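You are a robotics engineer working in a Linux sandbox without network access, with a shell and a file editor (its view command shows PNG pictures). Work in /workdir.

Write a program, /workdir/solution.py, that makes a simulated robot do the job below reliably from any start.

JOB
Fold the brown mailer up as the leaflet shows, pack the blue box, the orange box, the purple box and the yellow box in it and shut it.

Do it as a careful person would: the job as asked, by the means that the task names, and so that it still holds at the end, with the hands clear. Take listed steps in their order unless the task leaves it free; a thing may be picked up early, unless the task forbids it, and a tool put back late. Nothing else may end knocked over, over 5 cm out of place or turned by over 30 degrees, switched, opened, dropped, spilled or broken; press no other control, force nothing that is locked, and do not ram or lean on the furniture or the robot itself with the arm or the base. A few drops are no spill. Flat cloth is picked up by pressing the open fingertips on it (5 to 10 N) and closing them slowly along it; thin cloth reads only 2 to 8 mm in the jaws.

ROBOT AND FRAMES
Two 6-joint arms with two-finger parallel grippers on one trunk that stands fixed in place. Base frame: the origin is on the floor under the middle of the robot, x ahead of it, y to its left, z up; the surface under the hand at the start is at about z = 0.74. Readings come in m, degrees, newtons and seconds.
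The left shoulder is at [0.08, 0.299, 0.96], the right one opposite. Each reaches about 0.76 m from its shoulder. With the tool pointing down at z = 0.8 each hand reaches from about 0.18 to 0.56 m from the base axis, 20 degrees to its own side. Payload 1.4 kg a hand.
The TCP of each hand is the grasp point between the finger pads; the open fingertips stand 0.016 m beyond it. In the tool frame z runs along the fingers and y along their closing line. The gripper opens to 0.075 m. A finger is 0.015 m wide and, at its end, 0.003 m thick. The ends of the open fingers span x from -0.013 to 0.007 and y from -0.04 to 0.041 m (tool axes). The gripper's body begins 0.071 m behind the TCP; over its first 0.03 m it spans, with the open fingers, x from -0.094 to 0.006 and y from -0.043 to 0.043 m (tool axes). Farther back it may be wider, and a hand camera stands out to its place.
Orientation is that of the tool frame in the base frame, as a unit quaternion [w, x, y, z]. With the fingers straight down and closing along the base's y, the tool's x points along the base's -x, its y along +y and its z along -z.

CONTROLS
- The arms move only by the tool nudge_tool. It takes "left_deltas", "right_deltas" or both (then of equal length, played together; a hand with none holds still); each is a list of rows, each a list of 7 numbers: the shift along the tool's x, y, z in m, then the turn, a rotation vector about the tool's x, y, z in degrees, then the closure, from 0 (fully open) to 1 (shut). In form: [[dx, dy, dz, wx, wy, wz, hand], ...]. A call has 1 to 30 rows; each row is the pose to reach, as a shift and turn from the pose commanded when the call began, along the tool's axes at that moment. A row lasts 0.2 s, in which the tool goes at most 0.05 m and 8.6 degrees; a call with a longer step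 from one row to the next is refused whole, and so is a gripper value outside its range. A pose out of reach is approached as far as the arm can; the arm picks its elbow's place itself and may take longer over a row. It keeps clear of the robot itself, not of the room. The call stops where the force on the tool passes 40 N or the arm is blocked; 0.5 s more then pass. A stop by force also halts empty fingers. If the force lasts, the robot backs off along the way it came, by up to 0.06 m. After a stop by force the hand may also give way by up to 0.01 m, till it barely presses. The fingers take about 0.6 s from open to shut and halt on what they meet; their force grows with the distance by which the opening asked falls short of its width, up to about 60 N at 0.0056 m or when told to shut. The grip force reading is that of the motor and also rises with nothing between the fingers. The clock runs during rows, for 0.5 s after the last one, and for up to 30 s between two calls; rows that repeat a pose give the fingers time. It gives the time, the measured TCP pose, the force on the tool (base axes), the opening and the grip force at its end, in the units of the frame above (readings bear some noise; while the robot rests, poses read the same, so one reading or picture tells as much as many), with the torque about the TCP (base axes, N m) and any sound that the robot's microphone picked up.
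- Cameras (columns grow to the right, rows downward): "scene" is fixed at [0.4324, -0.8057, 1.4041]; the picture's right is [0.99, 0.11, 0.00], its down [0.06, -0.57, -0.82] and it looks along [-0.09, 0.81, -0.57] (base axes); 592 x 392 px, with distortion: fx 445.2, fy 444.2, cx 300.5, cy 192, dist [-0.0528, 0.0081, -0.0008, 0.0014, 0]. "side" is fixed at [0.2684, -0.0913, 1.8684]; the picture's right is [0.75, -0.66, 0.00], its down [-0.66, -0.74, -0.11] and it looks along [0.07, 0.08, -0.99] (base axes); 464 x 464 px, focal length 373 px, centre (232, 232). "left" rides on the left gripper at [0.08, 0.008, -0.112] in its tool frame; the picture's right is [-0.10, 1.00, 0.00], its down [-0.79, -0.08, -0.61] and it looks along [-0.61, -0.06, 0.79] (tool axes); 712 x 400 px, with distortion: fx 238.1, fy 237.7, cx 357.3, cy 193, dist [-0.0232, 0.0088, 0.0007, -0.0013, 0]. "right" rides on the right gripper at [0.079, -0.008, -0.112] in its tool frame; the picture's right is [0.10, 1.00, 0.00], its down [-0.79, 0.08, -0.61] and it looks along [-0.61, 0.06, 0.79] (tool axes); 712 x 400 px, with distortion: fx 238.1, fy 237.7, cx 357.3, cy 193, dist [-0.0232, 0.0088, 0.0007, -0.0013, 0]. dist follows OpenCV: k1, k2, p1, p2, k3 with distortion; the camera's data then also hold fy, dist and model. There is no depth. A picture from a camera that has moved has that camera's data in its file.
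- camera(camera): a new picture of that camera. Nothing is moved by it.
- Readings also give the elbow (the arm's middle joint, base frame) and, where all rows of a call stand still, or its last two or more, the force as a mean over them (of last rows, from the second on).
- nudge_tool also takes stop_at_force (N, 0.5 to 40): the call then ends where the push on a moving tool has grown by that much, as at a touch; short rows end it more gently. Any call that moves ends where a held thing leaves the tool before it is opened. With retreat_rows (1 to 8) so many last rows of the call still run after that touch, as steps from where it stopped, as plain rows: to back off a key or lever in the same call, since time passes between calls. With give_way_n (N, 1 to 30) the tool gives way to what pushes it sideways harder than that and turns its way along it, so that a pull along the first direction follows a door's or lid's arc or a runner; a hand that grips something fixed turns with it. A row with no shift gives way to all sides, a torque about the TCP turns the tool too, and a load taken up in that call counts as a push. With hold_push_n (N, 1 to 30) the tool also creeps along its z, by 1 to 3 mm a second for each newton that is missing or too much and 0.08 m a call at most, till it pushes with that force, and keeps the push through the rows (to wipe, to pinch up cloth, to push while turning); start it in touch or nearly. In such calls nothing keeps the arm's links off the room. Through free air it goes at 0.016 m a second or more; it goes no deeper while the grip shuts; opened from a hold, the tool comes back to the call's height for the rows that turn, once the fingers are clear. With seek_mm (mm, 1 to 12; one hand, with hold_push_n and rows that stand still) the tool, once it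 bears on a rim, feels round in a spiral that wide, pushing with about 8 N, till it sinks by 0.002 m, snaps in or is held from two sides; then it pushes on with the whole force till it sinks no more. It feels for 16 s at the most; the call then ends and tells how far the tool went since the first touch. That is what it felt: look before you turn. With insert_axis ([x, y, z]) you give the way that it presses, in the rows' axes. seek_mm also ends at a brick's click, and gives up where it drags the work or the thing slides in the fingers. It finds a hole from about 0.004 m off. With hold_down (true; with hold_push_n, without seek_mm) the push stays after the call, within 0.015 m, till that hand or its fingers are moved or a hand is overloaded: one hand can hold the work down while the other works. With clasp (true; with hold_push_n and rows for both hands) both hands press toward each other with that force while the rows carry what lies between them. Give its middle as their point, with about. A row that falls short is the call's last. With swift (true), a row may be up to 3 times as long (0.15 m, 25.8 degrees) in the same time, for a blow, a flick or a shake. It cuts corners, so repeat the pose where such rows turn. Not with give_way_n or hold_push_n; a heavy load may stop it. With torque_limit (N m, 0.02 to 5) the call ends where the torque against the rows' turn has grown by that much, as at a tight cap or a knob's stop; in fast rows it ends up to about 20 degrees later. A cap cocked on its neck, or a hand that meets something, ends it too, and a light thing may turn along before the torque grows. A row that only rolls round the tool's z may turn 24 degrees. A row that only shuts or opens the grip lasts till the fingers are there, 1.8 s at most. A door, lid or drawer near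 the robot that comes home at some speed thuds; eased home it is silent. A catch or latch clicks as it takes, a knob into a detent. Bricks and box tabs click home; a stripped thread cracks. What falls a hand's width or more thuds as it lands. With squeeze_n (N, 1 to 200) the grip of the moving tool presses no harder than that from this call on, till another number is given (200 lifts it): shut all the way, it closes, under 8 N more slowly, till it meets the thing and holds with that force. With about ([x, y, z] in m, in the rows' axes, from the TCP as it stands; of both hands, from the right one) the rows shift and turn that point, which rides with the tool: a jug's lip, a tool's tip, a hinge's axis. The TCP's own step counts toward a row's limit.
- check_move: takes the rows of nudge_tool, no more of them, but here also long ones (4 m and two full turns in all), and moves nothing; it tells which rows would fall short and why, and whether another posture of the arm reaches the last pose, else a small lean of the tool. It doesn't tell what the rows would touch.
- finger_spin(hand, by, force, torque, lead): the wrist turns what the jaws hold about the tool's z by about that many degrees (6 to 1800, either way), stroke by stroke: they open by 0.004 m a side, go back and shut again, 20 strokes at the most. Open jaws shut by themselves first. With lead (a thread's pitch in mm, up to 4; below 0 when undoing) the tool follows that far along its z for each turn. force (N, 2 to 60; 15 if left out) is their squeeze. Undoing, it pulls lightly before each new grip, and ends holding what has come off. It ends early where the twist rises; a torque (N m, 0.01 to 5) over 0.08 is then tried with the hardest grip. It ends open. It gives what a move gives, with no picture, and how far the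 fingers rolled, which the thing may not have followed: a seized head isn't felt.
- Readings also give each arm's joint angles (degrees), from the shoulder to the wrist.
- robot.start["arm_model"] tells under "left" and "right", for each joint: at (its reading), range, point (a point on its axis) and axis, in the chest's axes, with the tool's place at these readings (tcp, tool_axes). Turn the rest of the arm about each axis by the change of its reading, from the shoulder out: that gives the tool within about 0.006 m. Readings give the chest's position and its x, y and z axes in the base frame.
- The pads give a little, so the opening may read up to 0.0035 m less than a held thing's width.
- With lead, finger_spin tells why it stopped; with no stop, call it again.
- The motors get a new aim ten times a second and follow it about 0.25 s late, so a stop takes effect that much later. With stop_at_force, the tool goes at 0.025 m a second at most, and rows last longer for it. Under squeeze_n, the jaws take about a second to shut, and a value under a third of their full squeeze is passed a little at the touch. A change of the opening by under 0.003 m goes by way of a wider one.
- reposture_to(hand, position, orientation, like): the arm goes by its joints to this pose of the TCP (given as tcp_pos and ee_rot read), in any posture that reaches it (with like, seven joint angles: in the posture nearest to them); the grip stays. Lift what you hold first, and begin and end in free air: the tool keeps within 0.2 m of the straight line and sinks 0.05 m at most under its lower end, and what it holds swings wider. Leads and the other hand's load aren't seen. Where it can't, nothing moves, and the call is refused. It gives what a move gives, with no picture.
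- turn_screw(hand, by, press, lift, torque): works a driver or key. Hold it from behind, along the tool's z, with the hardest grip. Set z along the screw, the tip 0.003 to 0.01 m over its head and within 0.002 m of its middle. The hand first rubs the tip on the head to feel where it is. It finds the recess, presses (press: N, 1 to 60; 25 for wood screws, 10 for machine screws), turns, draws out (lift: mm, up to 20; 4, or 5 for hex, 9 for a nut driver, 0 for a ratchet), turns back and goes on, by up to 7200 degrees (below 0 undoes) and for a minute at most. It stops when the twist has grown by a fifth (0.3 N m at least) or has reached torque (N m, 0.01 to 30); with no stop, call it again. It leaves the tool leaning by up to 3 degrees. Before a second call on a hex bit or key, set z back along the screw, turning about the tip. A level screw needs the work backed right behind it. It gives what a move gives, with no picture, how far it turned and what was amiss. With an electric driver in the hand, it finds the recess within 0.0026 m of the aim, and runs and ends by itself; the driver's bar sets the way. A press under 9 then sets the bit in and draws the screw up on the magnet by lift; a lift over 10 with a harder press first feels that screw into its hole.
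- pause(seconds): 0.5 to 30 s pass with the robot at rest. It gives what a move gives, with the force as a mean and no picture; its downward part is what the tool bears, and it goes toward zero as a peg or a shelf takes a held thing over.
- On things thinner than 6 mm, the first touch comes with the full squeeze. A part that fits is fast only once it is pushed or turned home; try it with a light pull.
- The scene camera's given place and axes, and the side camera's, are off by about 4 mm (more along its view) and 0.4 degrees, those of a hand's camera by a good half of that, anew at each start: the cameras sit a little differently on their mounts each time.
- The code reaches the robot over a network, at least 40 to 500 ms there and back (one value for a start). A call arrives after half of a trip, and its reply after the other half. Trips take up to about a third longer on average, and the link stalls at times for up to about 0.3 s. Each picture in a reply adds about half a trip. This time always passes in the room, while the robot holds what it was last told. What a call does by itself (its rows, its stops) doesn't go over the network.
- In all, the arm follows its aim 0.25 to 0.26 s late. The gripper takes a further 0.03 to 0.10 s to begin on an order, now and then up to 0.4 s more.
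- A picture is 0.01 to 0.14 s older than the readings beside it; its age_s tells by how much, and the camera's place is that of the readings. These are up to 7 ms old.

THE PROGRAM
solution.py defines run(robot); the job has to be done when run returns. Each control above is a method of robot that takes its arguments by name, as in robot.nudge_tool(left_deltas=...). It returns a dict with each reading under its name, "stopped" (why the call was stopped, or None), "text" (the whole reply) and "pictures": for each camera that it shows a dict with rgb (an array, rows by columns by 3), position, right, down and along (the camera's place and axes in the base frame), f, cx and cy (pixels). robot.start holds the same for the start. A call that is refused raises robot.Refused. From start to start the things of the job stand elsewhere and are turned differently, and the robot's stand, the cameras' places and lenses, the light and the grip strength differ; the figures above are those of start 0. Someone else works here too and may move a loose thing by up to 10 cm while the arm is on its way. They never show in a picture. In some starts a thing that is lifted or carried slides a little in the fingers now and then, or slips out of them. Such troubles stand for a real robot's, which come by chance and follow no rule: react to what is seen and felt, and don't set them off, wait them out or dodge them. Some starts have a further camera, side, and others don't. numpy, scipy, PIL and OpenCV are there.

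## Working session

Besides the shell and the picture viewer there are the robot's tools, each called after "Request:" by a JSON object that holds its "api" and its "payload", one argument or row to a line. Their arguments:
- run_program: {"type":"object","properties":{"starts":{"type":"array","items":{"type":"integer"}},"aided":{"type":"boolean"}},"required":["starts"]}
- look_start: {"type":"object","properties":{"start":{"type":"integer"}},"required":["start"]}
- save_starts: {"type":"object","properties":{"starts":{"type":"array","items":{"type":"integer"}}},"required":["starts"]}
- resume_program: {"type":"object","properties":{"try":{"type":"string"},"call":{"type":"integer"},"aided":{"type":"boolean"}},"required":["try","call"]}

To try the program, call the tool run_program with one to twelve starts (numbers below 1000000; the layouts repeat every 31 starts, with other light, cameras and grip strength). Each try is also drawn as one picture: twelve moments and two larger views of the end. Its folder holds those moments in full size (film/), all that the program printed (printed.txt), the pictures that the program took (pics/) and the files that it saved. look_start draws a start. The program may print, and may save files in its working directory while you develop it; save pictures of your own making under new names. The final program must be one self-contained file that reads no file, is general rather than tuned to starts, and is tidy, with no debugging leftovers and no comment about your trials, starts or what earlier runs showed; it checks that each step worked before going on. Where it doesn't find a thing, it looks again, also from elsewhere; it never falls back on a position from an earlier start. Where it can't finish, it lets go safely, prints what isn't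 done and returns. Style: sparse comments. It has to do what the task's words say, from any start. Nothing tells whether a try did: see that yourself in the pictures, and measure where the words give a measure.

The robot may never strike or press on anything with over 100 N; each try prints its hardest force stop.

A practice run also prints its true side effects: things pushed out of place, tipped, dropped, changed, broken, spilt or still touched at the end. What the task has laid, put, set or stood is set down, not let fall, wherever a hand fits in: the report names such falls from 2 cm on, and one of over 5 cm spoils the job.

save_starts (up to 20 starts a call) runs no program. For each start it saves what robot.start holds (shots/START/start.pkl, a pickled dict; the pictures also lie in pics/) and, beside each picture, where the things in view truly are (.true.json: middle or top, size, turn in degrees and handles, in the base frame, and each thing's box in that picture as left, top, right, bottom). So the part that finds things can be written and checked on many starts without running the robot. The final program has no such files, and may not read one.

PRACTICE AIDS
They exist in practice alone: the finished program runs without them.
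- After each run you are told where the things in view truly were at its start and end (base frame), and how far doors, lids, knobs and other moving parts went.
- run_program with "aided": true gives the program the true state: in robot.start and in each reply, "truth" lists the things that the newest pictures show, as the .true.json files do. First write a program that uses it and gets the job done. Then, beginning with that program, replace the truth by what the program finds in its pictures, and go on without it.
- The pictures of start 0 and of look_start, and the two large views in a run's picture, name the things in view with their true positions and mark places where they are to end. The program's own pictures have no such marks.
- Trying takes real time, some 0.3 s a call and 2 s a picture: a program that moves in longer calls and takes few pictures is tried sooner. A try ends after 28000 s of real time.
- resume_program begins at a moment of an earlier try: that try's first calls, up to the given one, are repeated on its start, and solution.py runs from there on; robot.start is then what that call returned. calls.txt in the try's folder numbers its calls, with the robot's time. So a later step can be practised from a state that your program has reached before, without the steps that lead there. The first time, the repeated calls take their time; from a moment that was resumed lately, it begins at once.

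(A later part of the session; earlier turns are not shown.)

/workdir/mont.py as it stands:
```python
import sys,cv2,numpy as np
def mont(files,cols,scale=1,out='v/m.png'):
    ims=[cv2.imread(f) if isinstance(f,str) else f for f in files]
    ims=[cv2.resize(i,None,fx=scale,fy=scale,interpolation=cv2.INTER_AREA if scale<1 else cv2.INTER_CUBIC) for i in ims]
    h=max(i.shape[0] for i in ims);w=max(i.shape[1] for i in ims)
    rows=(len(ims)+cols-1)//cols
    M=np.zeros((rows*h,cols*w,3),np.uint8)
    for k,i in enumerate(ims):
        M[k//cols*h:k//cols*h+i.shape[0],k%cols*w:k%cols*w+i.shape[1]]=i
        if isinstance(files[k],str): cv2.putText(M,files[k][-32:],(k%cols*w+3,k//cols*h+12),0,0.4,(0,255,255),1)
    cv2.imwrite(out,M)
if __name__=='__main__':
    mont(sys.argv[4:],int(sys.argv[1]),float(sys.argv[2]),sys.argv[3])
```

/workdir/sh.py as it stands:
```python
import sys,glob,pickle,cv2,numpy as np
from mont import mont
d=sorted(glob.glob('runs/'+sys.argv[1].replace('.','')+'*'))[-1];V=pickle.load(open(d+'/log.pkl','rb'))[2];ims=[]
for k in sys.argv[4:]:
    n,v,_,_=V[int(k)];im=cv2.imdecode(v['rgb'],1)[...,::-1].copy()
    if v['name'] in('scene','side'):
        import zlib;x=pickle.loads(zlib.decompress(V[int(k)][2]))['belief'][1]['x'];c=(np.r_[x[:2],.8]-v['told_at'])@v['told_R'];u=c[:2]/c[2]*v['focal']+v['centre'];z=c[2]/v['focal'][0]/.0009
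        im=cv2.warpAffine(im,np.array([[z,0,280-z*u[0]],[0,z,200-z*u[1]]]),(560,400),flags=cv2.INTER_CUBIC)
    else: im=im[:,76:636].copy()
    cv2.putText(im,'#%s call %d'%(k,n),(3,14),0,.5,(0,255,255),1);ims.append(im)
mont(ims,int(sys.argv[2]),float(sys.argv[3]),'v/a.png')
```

```bash
cd /workdir; cat $(ls -d runs/* | tail -1)/dev.txt; python3 sh.py . 2 .9 0 1 2 3
```

```text
24 36s R(85 20 6.8)e(-0.4 0.3 0.8)F(0 -4 1)g0.0 M[-3 -3  2] y0 
25 38s R(85 19 2.6)e(-0.3 -1.0 22.6)F(4 -6 15)g0.0 M[-3 -3  1] y0 
26 40s L(-130 -116 51.0)e(-70.0 -16.1 69.0)F(-0 1 2)g0.0 M[-3 -3  1] y0  left hand out of reach, approached as far as the arm can: row 7 (row 7: the arm would meet the robot's body; short by 0.006 m and 3.0 degrees)
27 41s L(-130 -116 51.0)e(-70.0 -22.1 56.1)F(-0 1 2)g0.0 M[-3 -3  1] y0  left hand out of reach, approached as far as the arm can: row 1 (row 1: the arm would meet the robot's body; short by 0.008 m and 2.0 degrees)
28 42s L(-130 -116 51.0)e(-70.0 -21.6 49.5)F(-1 1 1)g0.0 M[-3 -3  1] y0  left hand out of reach, approached as far as the arm can: row 1 (row 1: the arm would meet the robot's body; short by 0.008 m and 2.0 degrees)
29 43s L(-130 -117 50.6)e(-70.4 -22.8 42.5)F(-0 0 2)g0.0 M[-3 -3  1] y0  left hand out of reach, approached as far as the arm can: row 1 (row 1: the arm would meet the robot's body; short by 0.007 m and 2.0 degrees)
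30 44s L(-130 -117 50.6)e(-70.4 -24.5 36.1)F(-1 1 2)g0.0 M[-3 -3  1] y0  left hand out of reach, approached as far as the arm can: row 1 (row 1: the arm would meet the robot's body; short by 0.007 m and 2.0 degrees)
31 45s L(-130 -117 50.6)e(-70.4 -27.3 30.1)F(-0 1 2)g0.0 M[-3 -3  1] y0  left hand out of reach, approached as far as the arm can: row 1 (row 1: the arm would meet the robot's body; short by 0.007 m and 2.0 degrees)
32 46s L(-130 -117 50.6)e(-70.4 -31.1 24.7)F(0 1 2)g0.0 M[-3 -3  1] y0  left hand out of reach, approached as far as the arm can: row 1 (row 1: the arm would meet the robot's body; short by 0.006 m and 2.0 degrees)
   pic#0 left M[-3 -3  1] y0 
34 48s L(-131 -117 50.1)e(-70.6 -42.4 17.4)F(-0 1 1)g0.0 M[-3 -3  1] y0  left hand out of reach, approached as far as the arm can: row 1 (row 1: the arm would meet the robot's body; short by 0.011 m and 3.0 degrees)
35 48s L(-131 -117 50.1)e(-70.5 -29.3 30.6)F(-1 -0 1)g0.0 M[-3 -3  1] y0  left hand out of reach, approached as far as the arm can: row 1 (row 1: the arm would meet the robot's body; short by 0.008 m and 3.0 degrees)
36 50s L(-131 -117 50.1)e(-70.5 -24.5 48.6)F(-1 1 1)g0.0 M[-3 -3  1] y0  left hand out of reach, approached as far as the arm can: row 1 (row 1: the arm would meet the robot's body; short by 0.011 m and 3.0 degrees)
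37 50s L(-131 -117 49.9)e(-70.9 -60.1 12.4)F(0 1 1)g0.0 M[-3 -3  1] y0  left hand out of reach, approached as far as the arm can: row 1 (row 1: the arm would meet the robot's body; short by 0.01 m and 3.0 degrees)
38 52s L(-131 -117 50.1)e(-70.5 -42.5 17.4)F(-1 -0 1)g0.0 M[-3 -3  1] y0  left hand out of reach, approached as far as the arm can: row 1 (row 1: the arm would meet the robot's body; short by 0.007 m and 3.0 degrees)
39 52s L(-131 -117 50.1)e(-70.5 -24.5 48.6)F(-0 1 1)g0.0 M[-3 -3  1] y0  left hand out of reach, approached as far as the arm can: row 1 (row 1: the arm would meet the robot's body; short by 0.008 m and 3.0 degrees)
40 54s L(-129 -118 50.1)e(-68.8 -79.6 17.4)F(-1 1 1)g0.0 M[-3 -3  1] y0  left hand out of reach, approached as far as the arm can: row 1 (row 1: the arm would meet the robot's body; short by 0.008 m and 3.0 degrees)
41 54s L(-129 -116 49.3)e(-68.9 -59.4 11.8)F(0 -1 2)g0.0 M[-3 -3  1] y0  left hand out of reach, approached as far as the arm can: row 1 (row 1: the arm would meet the robot's body; short by 0.006 m and 3.0 degrees)
42 55s L(-129 -117 49.1)e(-68.9 -25.5 38.3)F(0 0 2)g0.0 M[-3 -3  1] y0  left hand out of reach, approached as far as the arm can: row 1 (row 1: the arm would meet the robot's body; short by 0.007 m and 3.0 degrees)
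43 56s L(-128 -118 48.9)e(-67.9 -92.6 29.4)F(0 0 1)g0.0 M[-3 -3  1] y0  left hand out of reach, approached as far as the arm can: row 1 (row 1: the arm would meet the robot's body; short by 0.006 m and 3.0 degrees)
   pic#1 left M[-3 -3  1] y0 
45 61s L(-60 -45 29.3)e(0.3 -6.4 -3.4)F(-0 2 -2)g0.0 M[-3 -3  1] y0 
46 64s L(-61 -83 26.9)e(-1.1 -1.4 -0.0)F(0 1 1)g0.0 M[-3 -3  1] y0  left hand out of reach, approached as far as the arm can: row 10 (row 10: the arm would meet the robot's body; short by 0.005 m and 0.0 degrees)
47 67s L(-60 -22 5.3)e(0.2 -1.0 -2.5)F(-1 -0 1)g0.0 M[-3 -3  1] y0 
48 69s L(-60 -33 19.8)e(0.2 -4.6 -4.9)F(-0 2 -3)g0.0 M[-4 -3  1] y0 
49 72s L(-62 -75 30.3)e(-2.0 -3.7 -3.8)F(-1 2 2)g0.0 M[-4 -3  1] y0 
   pic#2 left M[-4 -3  1] y0 
   pic#3 right M[-4 -3  1] y0 
== mark end 52 real 69
```

View /workdir/v/a.png

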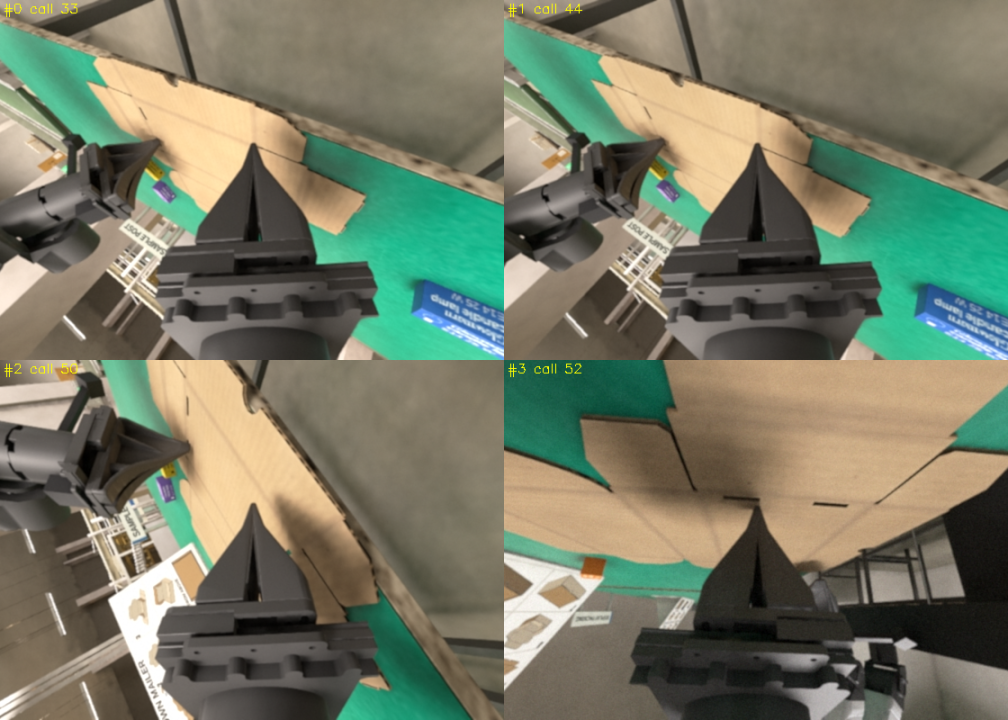

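```bash
cd /workdir && ls . src exp runs && wc -l src/*.py exp/*.py *.py && cat build.py && cat src/a_head.py src/b_chain.py src/c_model.py
```

```text
.:
build.py
exp
fit0.py
fit1.py
fit2.py
fit3.py
fit4.py
geo.py
lib.py
mont.py
pics
rect.py
runs
sh.py
shots
solution.py
src
start0
t1.py
t_loc.py
v

exp:
common.py
e1.py
e2.py
e3.py
e4.py
e5.py

runs:
003_start0
004_start1
004_start16
004_start25
005_start25
006_start16
007_start16
008_start16
009_start16

src:
a_head.py
b_chain.py
base0.py
c_model.py
d_vision.py
dev.py
e_rig.py
kin0.py
    51 src/a_head.py
    56 src/b_chain.py
    49 src/base0.py
   104 src/c_model.py
   214 src/d_vision.py
    66 src/dev.py
   135 src/e_rig.py
    29 src/kin0.py
     9 exp/common.py
    21 exp/e1.py
    27 exp/e2.py
    25 exp/e3.py
    14 exp/e4.py
    14 exp/e5.py
    10 build.py
    63 fit0.py
    18 fit1.py
    26 fit2.py
    53 fit3.py
    21 fit4.py
    15 geo.py
     7 lib.py
    13 mont.py
    25 rect.py
    11 sh.py
   643 solution.py
    16 t1.py
    11 t_loc.py
  1746 total
import sys,glob,pickle,base64
exp=sys.argv[1]
src=''.join(open(f).read() for f in sorted(glob.glob('src/?_*.py')))
if exp=='final':
    open('solution.py','w').write(src.rstrip()+'\n');sys.exit()
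state=None
if len(sys.argv)>2:
    d=glob.glob('runs/'+sys.argv[2]+'*')[0];m=pickle.load(open(d+'/log.pkl','rb'))[1][sys.argv[3]];state=base64.b64encode(pickle.dumps(m)).decode();print(d,'call',m[0])
src+=open('src/dev.py').read()+open(f'exp/{exp}.py').read()+f'\ndef run(robot):\n    dev_run(robot,globals().get("Job",Rig),body,{state!r})\n'
compile(src,'solution.py','exec');open('solution.py','w').write(src)
"""Folds a roll-end mailer from its flat blank, packs four boxes in it and shuts it."""
import cv2
import numpy as np
from scipy.spatial.transform import Rotation

TABLE = 0.74
X, Y, Z = np.eye(3)
MM = 0.001


class Failed(Exception):
    pass


def vec(*v):
    return np.array(v if len(v) > 1 else v[0], float)


def unit(v):
    v = np.asarray(v, float)
    return v / (np.linalg.norm(v, axis=-1, keepdims=True) + 1e-12)


def cross(a, b):
    return a[..., [1, 2, 0]] * b[..., [2, 0, 1]] - a[..., [2, 0, 1]] * b[..., [1, 2, 0]]


def expm(w):
    return cv2.Rodrigues(np.asarray(w, float))[0]


def logm(R):
    return Rotation.from_matrix(R).as_rotvec()


def turn(axis, degrees):
    return expm(np.radians(degrees) * axis)


def sin(degrees):
    return np.sin(np.radians(degrees))


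def cos(degrees):
    return np.cos(np.radians(degrees))


def wrap(degrees, period=360):
    return (degrees + period / 2) % period - period / 2


# ---------------------------------------------------------------- arm model

TIP = vec(0, 0, 0.016)
SAG = np.radians([0, 0.07, 0.05, 0.35, 0.4, 0])    # gear flex per N m
PLAY = np.radians([0.18, 0, 0, 0, 0.08, 0.08])     # backlash that gravity doesn't take up
DRAG = np.radians([0.25, 0.55, 0.55, 0.45, 0.42, 0.43])    # lag from friction
USUAL_LOAD = vec(0, 9, 5, 0.7, 0, 0)


class Chain:
    """Kinematics of one arm up to the middle of its fingertips."""

    def __init__(self, model, chest, chest_axes):
        C = vec(chest_axes).T
        self.used = [i for i, a in enumerate(model["axis"]) if np.linalg.norm(a) > 0.5]
        self.axis = unit(vec(model["axis"])[self.used] @ C.T)
        self.point = vec(model["point"])[self.used] @ C.T + chest
        self.at = np.radians(model["at"])[self.used]
        self.low, self.high = np.radians(model["range"])[self.used].T
        self.R = Rotation.from_matrix(C @ vec(model["tool_axes"]).T).as_matrix()
        self.tip = C @ vec(model["tcp"]) + chest + self.R @ TIP

    def fk(self, q):
        R, t = np.eye(3), np.zeros(3)
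        axes, points = np.empty((6, 3)), np.empty((6, 3))
        for i, angle in enumerate(q - self.at):
            axes[i], points[i] = R @ self.axis[i], R @ self.point[i] + t
            R = R @ expm(self.axis[i] * angle)
            t = points[i] - R @ self.point[i]
        return R @ self.tip + t, R @ self.R, axes, points

    def ik(self, p, R, q, low=None, high=None):
        low, high = (self.low, self.high) if low is None else (low, high)
        q = np.clip(q, low, high)
        for _ in range(40):
            p0, R0, axes, points = self.fk(q)
            miss = np.r_[p - p0, 0.05 * logm(R @ R0.T)]
            J = np.r_[cross(axes, p0 - points).T, 0.05 * axes.T]
            for _ in range(2):
                step = np.linalg.solve(J.T @ J + 1e-6 * np.eye(6), J.T @ miss)
                J[:, ((q <= low) & (step < 0)) | ((q >= high) & (step > 0))] = 0
            size = abs(step).max()
            if size < 1e-4:
                break
            q = np.clip(q + step * min(1, 0.3 / size), low, high)
        return q, np.linalg.norm(miss)

    def load(self, q):
        p, R, axes, at = self.fk(q)
        mass = vec(0, 1.4, 1.0, 0.45, 0.4, 0.7)
        where = vec(at[0], (at[1] + at[2]) / 2, (at[2] + at[3]) / 2, at[4], at[5],
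                    p + R @ vec(-0.044, 0, -0.106))
        moment = vec([mass[j:] @ (where[j:] - at[j]) for j in range(6)])
        return 9.8 * (cross(moment, -Z) * axes).sum(1) - USUAL_LOAD


# ---------------------------------------------------------------- mailer model
# The mailer's frame, in mm: x to its right, y toward its lid, z up from the table.

CARD = 3.0
HALF_DEPTH, HALF_WIDTH, HEIGHT, LID = 56.5, 103.2, 55.0, 109.8


def mirrored(half):
    return half + [(-u, v) for u, v in half[::-1]]


def cut_panels():
    """name: (parent, point of its crease, axis of its crease, outline when flat)"""
    panels = {
        "base": (None, (0, 0), X, mirrored([(103.2, -56.5), (103.2, 56.5)])),
        "front": ("base", (0, -56.5), -X, mirrored(
            [(4, -101), (9, -105), (11, -111.5), (101, -111.5), (101, -56.5)])),
        "back": ("base", (0, 56.5), X, mirrored([(101, 56.5), (101, 111.5)])),
        "lid": ("back", (0, 111.5), X, mirrored([(93, 111.5), (93, 221.3)])),
        "flap": ("lid", (0, 221.3), X, mirrored(
            [(87.5, 221.3), (87.5, 250), (86, 257.5), (82, 263.6), (76, 267.7), (68.5, 269.2)])),
    }
    ear = [(100, 59.3), (149, 59.3), (152, 62.3), (152, 93.7), (127.5, 107.6), (100, 109.3)]
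    for s in (-1, 1):
        for name, parent, u, outline in (
                ("front ear", "front", 100, [(u, -v) for u, v in ear[::-1]]),
                ("back ear", "back", 100, ear),
                ("outer", "base", 103.2, [(103.2, -57.5), (158.3, -57.5), (158.3, 57.5), (103.2, 57.5)]),
                ("top", ("outer", s), 158.3, [(158.3, -53.3), (165.2, -53.3), (165.2, 53.3), (158.3, 53.3)]),
                ("inner", ("top", s), 165.2, [(165.2, -53.3), (218, -50.2), (218, 50.2), (165.2, 53.3)]),
                ("wing", "lid", 91.8, [(91.8, 114), (103, 117), (113, 124), (122, 134), (130, 146),
                                       (138, 160), (138, 197.5), (91.8, 214)])):
            panels[name, s] = (parent, (s * u, 0), -s * Y, [(s * u, v) for u, v in outline][::s])
    return panels


PANELS = cut_panels()
NAMES = list(PANELS)
INDEX = {name: i for i, name in enumerate(NAMES)}
PARENT = [INDEX.get(panel[0], -1) for panel in PANELS.values()]
PIVOT = vec([(*panel[1], CARD / 2) for panel in PANELS.values()]) * MM
AXIS = vec([panel[2] for panel in PANELS.values()])
OUTLINE = [vec(panel[3]) for panel in PANELS.values()]


def carried_by():
    carried = np.eye(len(NAMES), dtype=bool)
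    for i in range(1, len(NAMES)):
        carried[i] |= carried[PARENT[i]]
    return carried


def panel_masks():
    masks = np.zeros((len(NAMES), 600, 600), np.uint8)
    for mask, outline in zip(masks, OUTLINE):
        cv2.fillPoly(mask, [np.round((outline + 300) * 8).astype(np.int32)], 1, shift=3)
    return masks.astype(bool)


def edge_points(step=4):
    owner, points, outward = [], [], []
    for i, outline in enumerate(OUTLINE):
        for a, b in zip(outline, np.roll(outline, -1, 0)):
            count = int(np.linalg.norm(b - a) / step)
            for p in [a + (b - a) * (k + 0.5) / count for k in range(count)]:
                if not (abs(p[0]) > 217 and 16 < abs(p[1]) < 43):
                    owner.append(i)
                    points.append((*p, CARD / 2))
                    outward.append(unit([b[1] - a[1], a[0] - b[0], 0]))
    return np.array(owner), vec(points) * MM, vec(outward)


CARRIED = carried_by()
MASKS = panel_masks()
EDGE_OWNER, EDGE_POINT, EDGE_OUT = edge_points()


class Shape:
    """The panels' places for a pose (x, y, yaw) and crease angles in radians."""

    def __init__(self, pose, angles):
        self.R, self.t = np.empty((len(NAMES), 3, 3)), np.empty((len(NAMES), 3))
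        self.R[0], self.t[0] = expm(Z * pose[2]), (pose[0], pose[1], TABLE)
        for i in range(1, len(NAMES)):
            R, t = self.R[PARENT[i]], self.t[PARENT[i]]
            self.R[i] = R @ expm(AXIS[i] * angles[i])
            self.t[i] = t + (R - self.R[i]) @ PIVOT[i]

    def place(self, owner, points):
        return self.direct(owner, points) + self.t[owner]

    def direct(self, owner, directions):
        return np.einsum("...ij,...j->...i", self.R[owner], directions)

    def cast(self, origin, rays):
        """Distance along each ray to each panel; infinite where it misses."""
        o = np.einsum("kji,kj->ki", self.R, origin - self.t)[:, None]
        d = rays @ self.R
        reach = (CARD / 2 * MM - o[..., 2]) / (d[..., 2] + 1e-12)
        uv = np.clip((o[..., :2] + reach[..., None] * d[..., :2]) / MM + 300.5, 0, 599).astype(int)
        hit = MASKS[np.arange(len(NAMES))[:, None], uv[..., 1], uv[..., 0]]
        return np.where(hit & (reach > 0), reach, np.inf)
```

```bash
cd /workdir && cat src/d_vision.py src/e_rig.py
```

```text
# ---------------------------------------------------------------- seeing

HANDS = ("left", "right")
CAMERAS = HANDS + ("scene", "side")


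class View:
    """A picture and where its camera really stood."""

    def __init__(self, name, picture, q=None, slack=None):
        self.name, self.q, self.slack = name, q, slack
        self.rgb = np.asarray(picture["rgb"], np.float32)
        self.told_at = vec(picture["position"])
        axes = vec([picture[k] for k in ("right", "down", "along")]).T
        self.told_R = Rotation.from_matrix(axes).as_matrix()
        self.at, self.R = self.told_at, self.told_R
        self.focal = vec(picture["f"], picture.get("fy", picture["f"]))
        self.centre = vec(picture["cx"], picture["cy"]) - 0.5
        self.dist = vec(picture.get("dist", np.zeros(5)))

    def project(self, points):
        c = (points - self.at) @ self.R
        x, y = np.moveaxis(c[..., :2] / np.maximum(c[..., 2:], 0.01), -1, 0)
        k1, k2, p1, p2, k3 = self.dist
        r = np.minimum(x * x + y * y, 4)
        gain = 1 + r * (k1 + r * (k2 + r * k3))
        return np.stack([x * gain + 2 * p1 * x * y + p2 * (r + 2 * x * x),
                         y * gain + 2 * p2 * x * y + p1 * (r + 2 * y * y)], -1) * self.focal + self.centre

    def shows(self, points, margin=4):
        px = self.project(points)
        size = vec(self.rgb.shape[1::-1])
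        return ((points - self.at) @ self.R[:, 2] > 0.02) & ((px > margin) & (px < size - 1 - margin)).all(-1)

    def colours(self, px):
        px = np.clip(px, -9, 2000).astype(np.float32)
        return cv2.remap(self.rgb, px[..., 0], px[..., 1], cv2.INTER_LINEAR)


def warmth(rgb):
    """Above zero on card, well below on the green table, about zero on grey."""
    r, g, b = np.moveaxis(rgb, -1, 0)
    return (r - 0.6 * g - 0.4 * b) / (r + g + 20)


class Belief:
    """Gaussian estimate of the mailer's pose and creases and of the errors of arms and cameras."""

    def __init__(self, chains):
        self.chains, self.part = chains, {}
        sigma = []
        blocks = [("pose", [0.02, 0.02, 0.1]), ("angles", [1e-4] * len(NAMES)),
                  ("jitter", np.radians([0.12, 0.08, 0.08, 0.15, 0.15, 0.15]))]
        for name in CAMERAS:
            blocks.append(((name, "bloom"), [0.5]))
            if name in HANDS:
                blocks += [((name, "zero"), np.radians([0.8, 0.8, 0.8, 2, 2, 3])),
                           ((name, "sag"), 0.5 * SAG + 1e-7),
                           ((name, "mount"), [0.002] * 3 + [0.004] * 3)]
            else:
                blocks.append(((name, "mount"), [0.005] * 3 + [0.007] * 3))
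        for key, values in blocks:
            self.part[key] = np.arange(len(sigma), len(sigma) + len(values))
            sigma += list(values)
        self.prior = vec(sigma)
        self.x, self.P = np.zeros(len(sigma)), np.diag(self.prior ** 2)

    def __getitem__(self, key):
        return self.x[self.part[key]]

    def reset(self, index, value, sigma):
        self.x[index] = value
        self.P[index, :] = 0
        self.P[:, index] = 0
        self.P[index, index] = np.square(sigma)

    def expect(self, name, degrees, spread):
        self.reset(self.part["angles"][INDEX[name]], np.radians(degrees), np.radians(spread))

    def loosen(self, mm, degrees):
        index = self.part["pose"]
        self.P[index, index] += np.square([mm * MM, mm * MM, np.radians(degrees)])

    def angle(self, name):
        return np.degrees(self["angles"][INDEX[name]])

    def spread(self, name):
        i = self.part["angles"][INDEX[name]]
        return np.degrees(np.sqrt(self.P[i, i]))

    def shape(self):
        return Shape(self["pose"], self["angles"])

    def joint_error(self, hand, q):
        return self[hand, "zero"] + (SAG + self[hand, "sag"]) * self.chains[hand].load(q)

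    def seat(self, view):
        """Puts the view's camera in its estimated place; gives the twists that each unknown adds."""
        mount = self[view.name, "mount"]
        spin, slide = np.zeros((2, len(self.x), 3))
        R = np.eye(3)
        if view.name in HANDS:
            chain = self.chains[view.name]
            p0, R0 = chain.fk(view.q)[:2]
            q = view.q + self.joint_error(view.name, view.q) - PLAY * view.slack + self["jitter"]
            p, R, axes, points = chain.fk(q)
            view.at = p + R @ (R0.T @ (view.told_at - p0) + mount[:3])
            view.R = R @ expm(mount[3:]) @ R0.T @ view.told_R
            for key, gain in (("jitter", 1), ((view.name, "zero"), 1),
                              ((view.name, "sag"), chain.load(view.q)[:, None])):
                spin[self.part[key]], slide[self.part[key]] = gain * axes, gain * cross(points, axes)
        else:
            view.at, view.R = view.told_at + mount[:3], expm(mount[3:]) @ view.told_R
        index = self.part[view.name, "mount"]
        slide[index[:3]], spin[index[3:]], slide[index[3:]] = R.T, R.T, cross(view.at, R.T)
        return spin, slide

    def contours(self, view, shape):
        """Points of the panels' edges that stand against the background."""
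        owner = EDGE_OWNER
        points, outward = shape.place(owner, EDGE_POINT), shape.direct(owner, EDGE_OUT)
        normal = shape.R[owner][:, :, 2]
        across = unit(cross(cross(normal, outward), points - view.at))
        across *= np.sign((across * outward).sum(1))[:, None]
        reach = np.linalg.norm(points - view.at, axis=1)
        seen = shape.cast(view.at, unit(points - view.at)).min(0) > reach - 0.004
        points = points + normal * (CARD / 2 * MM * np.sign((normal * across).sum(1)))[:, None]
        beside = points + across * (0.001 + 3 * reach / view.focal[0])[:, None]
        free = np.isinf(shape.cast(view.at, unit(beside - view.at)).min(0))
        keep = seen & free & view.shows(points)
        return owner[keep], points[keep], across[keep]

    def linearise(self, view):
        spin, slide = self.seat(view)
        shape = self.shape()
        owner, points, across = self.contours(view, shape)
        px = view.project(points)
        flow = np.stack([view.project(points + 1e-4 * axis) - px for axis in (X, Y, Z)], -1) / 1e-4
        along = unit(np.einsum("nij,nj->ni", flow, cross(across, points - view.at)))
        normal = along[:, ::-1] * [1, -1]
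        gradient = np.einsum("ni,nij->nj", normal, flow)
        flip = np.sign((gradient * across).sum(1))[:, None]
        normal, gradient = normal * flip, gradient * flip
        moment = cross(points, gradient)
        J = -(moment @ spin.T + gradient @ slide.T)
        J[:, self.part["pose"]] = np.c_[gradient[:, :2], cross(points - shape.t[0], gradient)[:, 2]]
        every = np.arange(len(NAMES))
        axes, pivots = shape.direct(every, AXIS), shape.place(every, PIVOT)
        J[:, self.part["angles"]] = (moment @ axes.T + gradient @ cross(pivots, axes).T) * CARRIED[owner]
        J[:, self.part[view.name, "bloom"]] = 1
        return px + normal * self[view.name, "bloom"], normal, J

    def absorb(self, view):
        """Fits the estimate to a picture; gives the number of edge points that agree."""
        self.reset(self.part["jitter"], 0, self.prior[self.part["jitter"]])
        x0, L = self.x.copy(), np.linalg.cholesky(self.P)
        for shrink in (1, 0.7, 0.45, 0.25, 0.12, 0, 0):
            px, normal, J = self.linearise(view)
            if len(px) < 8:
                self.x = x0
                return 0
            K = J @ L
            window = np.clip(3 * shrink * np.linalg.norm(K, axis=1), 2.5, 40)
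            offset, found = find_edges(view, px, normal, window)
            z = np.linalg.solve(L, self.x - x0)
            target, scale = offset + K @ z, 0.25 * window
            for _ in range(4):
                weight = found / (1 + ((target - K @ z) / scale) ** 2) / (1 + scale) ** 2
                H = np.eye(len(z)) + K.T @ (K * weight[:, None])
                z = np.linalg.solve(H, K.T @ (weight * target))
            self.x = x0 + L @ z
        self.P = L @ np.linalg.solve(H, L.T)
        self.P = (self.P + self.P.T) / 2
        self.seat(view)
        return int((found & (abs(target - K @ z) < 1)).sum())


def find_edges(view, px, normal, window):
    """Offsets along the normals to where card gives way to the table."""
    half = np.ceil(window.max()) + 4
    s = np.arange(-half, half + 0.1, 0.5)
    w = warmth(view.colours(px[:, None] + normal[:, None] * s[:, None]))
    inside, outside, s = w[:, :-12], w[:, 12:], s[6:-6]
    drop = (w[:, 4:-8] - w[:, 8:-4]) * (inside > 0.03) * (outside < -0.04) * (inside - outside > 0.12)
    score = drop * np.exp(-0.7 * (s / window[:, None]) ** 2) * (abs(s) <= window[:, None])
    best, rows = score.argmax(1), np.arange(len(px))
    near = w[rows[:, None], best[:, None] + np.arange(13)]
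    share = np.clip((near - near[:, -1:]) / (near[:, :1] - near[:, -1:] + 1e-9), 0, 1)
    return s[best] + 0.5 * share.sum(1) - 3.25, score.max(1) > 0.03


def locate_blank(views):
    """Rough pose of the flat blank, by matching its outline to the table seen from above."""
    cell = 0.006
    x, y = np.meshgrid(np.arange(-0.15, 1.0, cell), np.arange(-0.7, 0.7, cell))
    ground = np.stack([x, y, np.full_like(x, TABLE)], -1)
    evidence = np.zeros(x.shape, np.float32)
    for view in views:
        w = warmth(view.colours(view.project(ground))) * view.shows(ground)
        evidence += (w > 0.04) * 1.0 - (w < -0.04)
    best = (-np.inf, None)
    for yaw in range(0, 360, 4):
        blank = np.zeros((105, 105), np.uint8)
        for outline in OUTLINE:
            corners = outline @ turn(Z, yaw)[:2, :2].T * MM / cell + 52
            cv2.fillPoly(blank, [np.round(corners * 8).astype(np.int32)], 1, shift=3)
        ring = cv2.dilate(blank, np.ones((9, 9))) - blank
        template = (blank / blank.sum() - ring / ring.sum()).astype(np.float32)
        _, score, _, (i, j) = cv2.minMaxLoc(cv2.matchTemplate(evidence, template, cv2.TM_CCORR))
        if score > best[0]:
            best = (score, vec(x[j + 52, i + 52], y[j + 52, i + 52], np.radians(wrap(yaw))))
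    return best[1], best[0] / len(views)


# ---------------------------------------------------------------- moving

OPEN = 75.0
SIDE_NAME = {-1: "left", 1: "right"}


class Pose:
    """Place of the fingertips' middle, orientation of the tool, and opening in mm."""

    def __init__(self, p, R, gap=0.0):
        self.p, self.R, self.gap = p, R, gap

    def toward(self, other, share):
        return Pose(self.p + share * (other.p - self.p), self.R @ expm(share * logm(self.R.T @ other.R)),
                    self.gap + share * (other.gap - self.gap))

    def shifted(self, by):
        return Pose(self.p + by, self.R, self.gap)

    def opened(self, gap):
        return Pose(self.p, self.R, gap)


def attitude(camera, tilt=0.0, toward=None):
    """Fingers down with the camera at one bearing, and the hand leaning toward another."""
    toward = camera if toward is None else toward
    return turn(vec(-sin(toward), cos(toward), 0), tilt) @ turn(Z, camera) @ np.diag([1.0, -1, -1])


class Arm:
    def __init__(self, name, belief, reply):
        self.name, self.belief, self.chain = name, belief, belief.chains[name]
        self.read(reply)
        self.adopt()

    def read(self, reply):
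        self.q = np.radians(reply[self.name + "_joint angles"])[self.chain.used]
        self.gap = reply[self.name + "_finger_gap"] / MM
        self.force = vec(reply[self.name + "_contact_force"])

    def adopt(self):
        """Takes the present pose as the commanded one."""
        self.aim, self.sent, self.way = self.q, self.q, np.zeros(6)
        self.goal = self.pose()

    def slack(self):
        return np.clip((self.sent - self.q) / DRAG * 1.5, -1, 1)

    def pose(self):
        q = self.q + self.belief.joint_error(self.name, self.q) - PLAY * self.slack()
        return Pose(*self.chain.fk(q)[:2], self.gap)

    def solve(self, pose, seed):
        error = self.belief.joint_error(self.name, seed)
        margin = np.radians([2, 2, 10, 2, 2, 2])
        q, miss = self.chain.ik(pose.p, pose.R, seed + error,
                                self.chain.low + margin + error, self.chain.high - margin + error)
        return q - error, miss

    def rows(self, poses):
        """Rows for nudge_tool that lead each joint by as much as its friction holds it back."""
        p0, R0 = self.chain.fk(self.sent)[:2]
        rows = []
        for pose in poses:
            q = self.solve(pose, self.aim)[0]
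            self.way = np.clip(self.way + (q - self.aim) / np.radians(0.2), -1, 1)
            self.aim, self.goal, self.sent = q, pose, q + (DRAG + PLAY) * self.way
            p, R = self.chain.fk(self.sent)[:2]
            row = np.r_[R0.T @ (p - R @ TIP - p0 + R0 @ TIP), np.degrees(logm(R0.T @ R)),
                        np.clip(1 - pose.gap / OPEN, 0, 1)]
            rows.append([float(value) for value in row])
        return rows


class Rig:
    """The two arms and the cameras. Side -1 is the left, +1 the right."""

    def __init__(self, robot):
        self.robot = robot
        start = robot.start
        self.belief = Belief({hand: Chain(start["arm_model"][hand], vec(start["chest position"]),
                                          start["chest axes"]) for hand in HANDS})
        self.arm = {s: Arm(name, self.belief, start) for s, name in SIDE_NAME.items()}
        self.fixed = [name for name in ("scene", "side") if name in start["pictures"]]
        self.heard = ""

    def view(self, name, picture=None):
        name = SIDE_NAME.get(name, name)
        picture = picture or self.robot.camera(camera=name)["pictures"][name]
        for arm in self.arm.values():
            if arm.name == name:
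                return View(name, picture, arm.q, arm.slack())
        return View(name, picture)

    def look(self, *names):
        return sum(self.belief.absorb(self.view(name)) for name in names)

    def move(self, ways, step=30.0, swing=6.0, wait=0, **options):
        """Leads the hands together through their poses, by up to step mm and swing degrees a row."""
        paths = {s: [self.arm[s].goal] for s in ways}
        for i in range(max(map(len, ways.values()))):
            legs = {s: (paths[s][-1], way[min(i, len(way) - 1)]) for s, way in ways.items()}
            count = int(np.ceil(max(max(np.linalg.norm(b.p - a.p) / MM / step, 1,
                                        np.degrees(np.linalg.norm(logm(a.R.T @ b.R))) / swing)
                                    for a, b in legs.values())))
            for s, (a, b) in legs.items():
                paths[s] += [a.toward(b, (k + 1) / count) for k in range(count)]
        paths = {s: path[1:] + path[-1:] * wait for s, path in paths.items()}
        for first in range(0, max(map(len, paths.values())), 30):
            rows = {SIDE_NAME[s] + "_deltas": self.arm[s].rows(path[first:first + 30])
                    for s, path in paths.items()}
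            reply = self.robot.nudge_tool(**rows, **options)
            self.heard += reply["text"]
            for arm in self.arm.values():
                arm.read(reply)
            if reply["stopped"] or "as far as the arm can" in reply["text"]:
                for s in ways:
                    self.arm[s].adopt()
                return False
        return True

    def at(self, s, u, v, w, camera, tilt=0.0, toward=None, gap=0.0):
        """A pose in the mailer's frame (mm, degrees), written for the right side and mirrored by s."""
        toward = camera if toward is None else toward
        if s < 0:
            camera, toward = 180 - camera, 180 - toward
        x, y, yaw = self.belief["pose"]
        R = expm(Z * yaw)
        return Pose(vec(x, y, TABLE) + R @ vec(s * u, v, w) * MM, R @ attitude(camera, tilt, toward), gap)

    def local(self, p):
        x, y, yaw = self.belief["pose"]
        return expm(Z * yaw).T @ (p - vec(x, y, TABLE)) / MM
```

```bash
cd /workdir && cat src/dev.py exp/common.py lib.py sh.py; ls exp; ls runs/009*; ls shots/16 shots/16/pics
```

```text
import pickle, time, base64, traceback, zlib
np.set_printoptions(precision=1, suppress=True, linewidth=220)
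SHORT = {'front wall':'F','back wall':'B','lid':'L','tuck flap':'T'}
for _s in ('left','right'):
    for _a,_b in (('front ear','fe'),('back ear','be'),('outer wall','o'),('wall top','t'),('inner wall','i'),('lid wing','w')): SHORT[_s+' '+_a]=_s[0]+_b
KNOWN=('time_s','tcp_pos','ee_rot','contact_force','wrist_torque','finger_gap','finger_force','joint angles','elbow','chest','joints allow')
class Dev:
    def __init__(s, robot):
        s.r=robot; s.start=robot.start; s.Refused=robot.Refused; s.n=0; s.log=[]; s.marks={}; s.rig=None; s.out=open('dev.txt','w'); s.truth=robot.start.get('truth',[]); s.views=[]; s.t0=time.time(); s.T={}
        s.take(robot.start)
    def take(s,r):
        s.truth=r.get('truth',[])
        for t in s.truth: s.T[t['name']]=t
    def say(s,*a): print(*a,file=s.out,flush=True)
    def tr(s):
        o=' '.join('%s%.0f'%(SHORT[t['name'][13:]],t['now']) for t in sorted(s.truth,key=lambda t:t['name']) if 'now' in t and abs(t['now'])>.5)
        for t in s.truth:
            if t['name']=='brown mailer' and s.rig is not None:
                o='M%s y%.0f%s '%(str(s.rig.local(vec(t['centre'])).round().astype(int)),wrap(t['yaw']-np.degrees(s.rig.belief['pose'][2])),' tilt%s'%t['tilt'] if t.get('tilt') else '')+o
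        return o
    def __getattr__(s,name):
        f=getattr(s.r,name)
        def call(**kw):
            r=f(**kw); s.n+=1; s.take(r)
            s.log.append((s.n,name,kw,{k:v for k,v in r.items() if k!='pictures'},{k:(a.sent,a.aim) for k,a in s.rig.arm.items()},s.rig.belief.x.copy()))
            if name=='nudge_tool':
                o='%d %.0fs'%(s.n,r['time_s'])
                for k,a in s.rig.arm.items():
                    a.read(r)
                    if a.name+'_deltas' in kw:
                        g=s.rig.local(a.goal.p); p=s.rig.local(a.pose().p); F=s.rig.local(a.force*MM)-s.rig.local(0*X)
                        o+=' %s(%.0f %.0f %.1f)e(%.1f %.1f %.1f)F(%.0f %.0f %.0f)g%.1f'%(a.name[0].upper(),*p,*(p-g),*F,a.gap)
                ex=[l for l in r['text'].split('\n') if not any(k in l.split(':')[0] for k in KNOWN)]
                s.say(o,s.tr(),*ex)
            return r
        return call
    def mark(s,name):
        s.marks[name]=(s.n,dump(s.rig)); s.say('== mark',name,s.n,'real %.0f'%(time.time()-s.t0))
def plain(o):
    if isinstance(o,(Belief,Chain,Arm,Pose)): return ('@'+type(o).__name__,plain({k:v for k,v in o.__dict__.items() if not(isinstance(o,Arm) and k in('belief','chain'))}))
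    if isinstance(o,dict): return {k:plain(v) for k,v in o.items()}
    return o
def unplain(o):
    if isinstance(o,tuple) and o and isinstance(o[0],str) and o[0][0]=='@':
        c=globals()[o[0][1:]]; x=c.__new__(c); x.__dict__.update(unplain(o[1])); return x
    if isinstance(o,dict): return {k:unplain(v) for k,v in o.items()}
    return o
def dump(rig): return zlib.compress(pickle.dumps(plain({k:v for k,v in rig.__dict__.items() if k not in('robot','heard')})))
def restore(cls,blob,robot):
    rig=cls.__new__(cls); rig.__dict__.update(unplain(pickle.loads(zlib.decompress(blob)))); rig.robot=robot; rig.heard=''
    for a in rig.arm.values(): a.belief=rig.belief; a.chain=rig.belief.chains[a.name]
    return rig
def est(B): return ' '.join('%s%.0f(%.0f)'%(n if isinstance(n,str) else 'lr'[n[1]>0]+''.join(w[0] for w in n[0].split()),B.angle(n),B.spread(n)) for n in NAMES if abs(B.angle(n))>1)
_view=Rig.view
def view(self,name,picture=None):
    v=_view(self,name,picture); d=dict(v.__dict__); d['rgb']=cv2.imencode('.png',v.rgb.astype(np.uint8))[1]
    D.views.append((D.n,d,dump(self),D.truth)); D.say('   pic#%d'%(len(D.views)-1),v.name,D.tr()); return v
Rig.view=view
def dev_run(robot,cls,body,state=None):
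    global D
    D=Dev(robot)
    if state: D.n,blob=pickle.loads(base64.b64decode(state)); D.rig=restore(cls,blob,D)
    else: D.rig=cls(D)
    try: body(D.rig)
    except Exception: D.say(traceback.format_exc()); print(traceback.format_exc()[-400:])
    D.mark('end'); pickle.dump((D.log,D.marks,D.views),open('log.pkl','wb'))
def calib(r):
    B=r.belief
    V=[r.view(n,p) for n,p in r.robot.start['pictures'].items()]
    B.x[:3]=locate_blank([v for v in V if v.name in r.fixed])[0]
    for v in V: B.absorb(v)
    for a in [(130,-20,120,-80,10,0),(110,20,70,0,25),(110,30,80,45,25,0),(90,0,50,-70,45,0),(130,20,60,-45,30)]:
        r.move({s:[r.at(s,*a)] for s in(-1,1)}); D.say(r.look(-1),r.look(1))
    D.say([np.degrees(B[h,'zero']) for h in HANDS],[B[h,'mount']*1000 for h in HANDS])
    D.mark('calib')
import pickle,glob,zlib,time,sys
for _f in sorted(glob.glob('/workdir/src/?_*.py')): exec(compile(open(_f).read(),_f,'exec'))
exec(open('/workdir/src/dev.py').read())
def load(k):
    d=sorted(glob.glob('/workdir/runs/'+k+'*'))[-1]; return pickle.load(open(d+'/log.pkl','rb'))
def getview(V):
    n,d,blob,tr=V; v=View.__new__(View); v.__dict__.update(d); v.rgb=cv2.imdecode(d['rgb'],1).astype(np.float32); return v,restore(globals().get('Job',Rig),blob,None),tr
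import sys,glob,pickle,cv2,numpy as np
from mont import mont
d=sorted(glob.glob('runs/'+sys.argv[1].replace('.','')+'*'))[-1];V=pickle.load(open(d+'/log.pkl','rb'))[2];ims=[]
for k in sys.argv[4:]:
    n,v,_,_=V[int(k)];im=cv2.imdecode(v['rgb'],1)[...,::-1].copy()
    if v['name'] in('scene','side'):
        import zlib;x=pickle.loads(zlib.decompress(V[int(k)][2]))['belief'][1]['x'];c=(np.r_[x[:2],.8]-v['told_at'])@v['told_R'];u=c[:2]/c[2]*v['focal']+v['centre'];z=c[2]/v['focal'][0]/.0009
        im=cv2.warpAffine(im,np.array([[z,0,280-z*u[0]],[0,z,200-z*u[1]]]),(560,400),flags=cv2.INTER_CUBIC)
    else: im=im[:,76:636].copy()
    cv2.putText(im,'#%s call %d'%(k,n),(3,14),0,.5,(0,255,255),1);ims.append(im)
mont(ims,int(sys.argv[2]),float(sys.argv[3]),'v/a.png')
common.py
e1.py
e2.py
e3.py
e4.py
e5.py
calls.txt
dev.txt
film
film.png
log.pkl
pics
printed.txt
solution.py
shots/16:
pics
start.pkl

shots/16/pics:
000_left.json
000_left.png
000_left.true.json
000_right.json
000_right.png
000_right.true.json
000_scene.json
000_scene.png
000_scene.true.json
000_side.json
000_side.png
000_side.true.json
```

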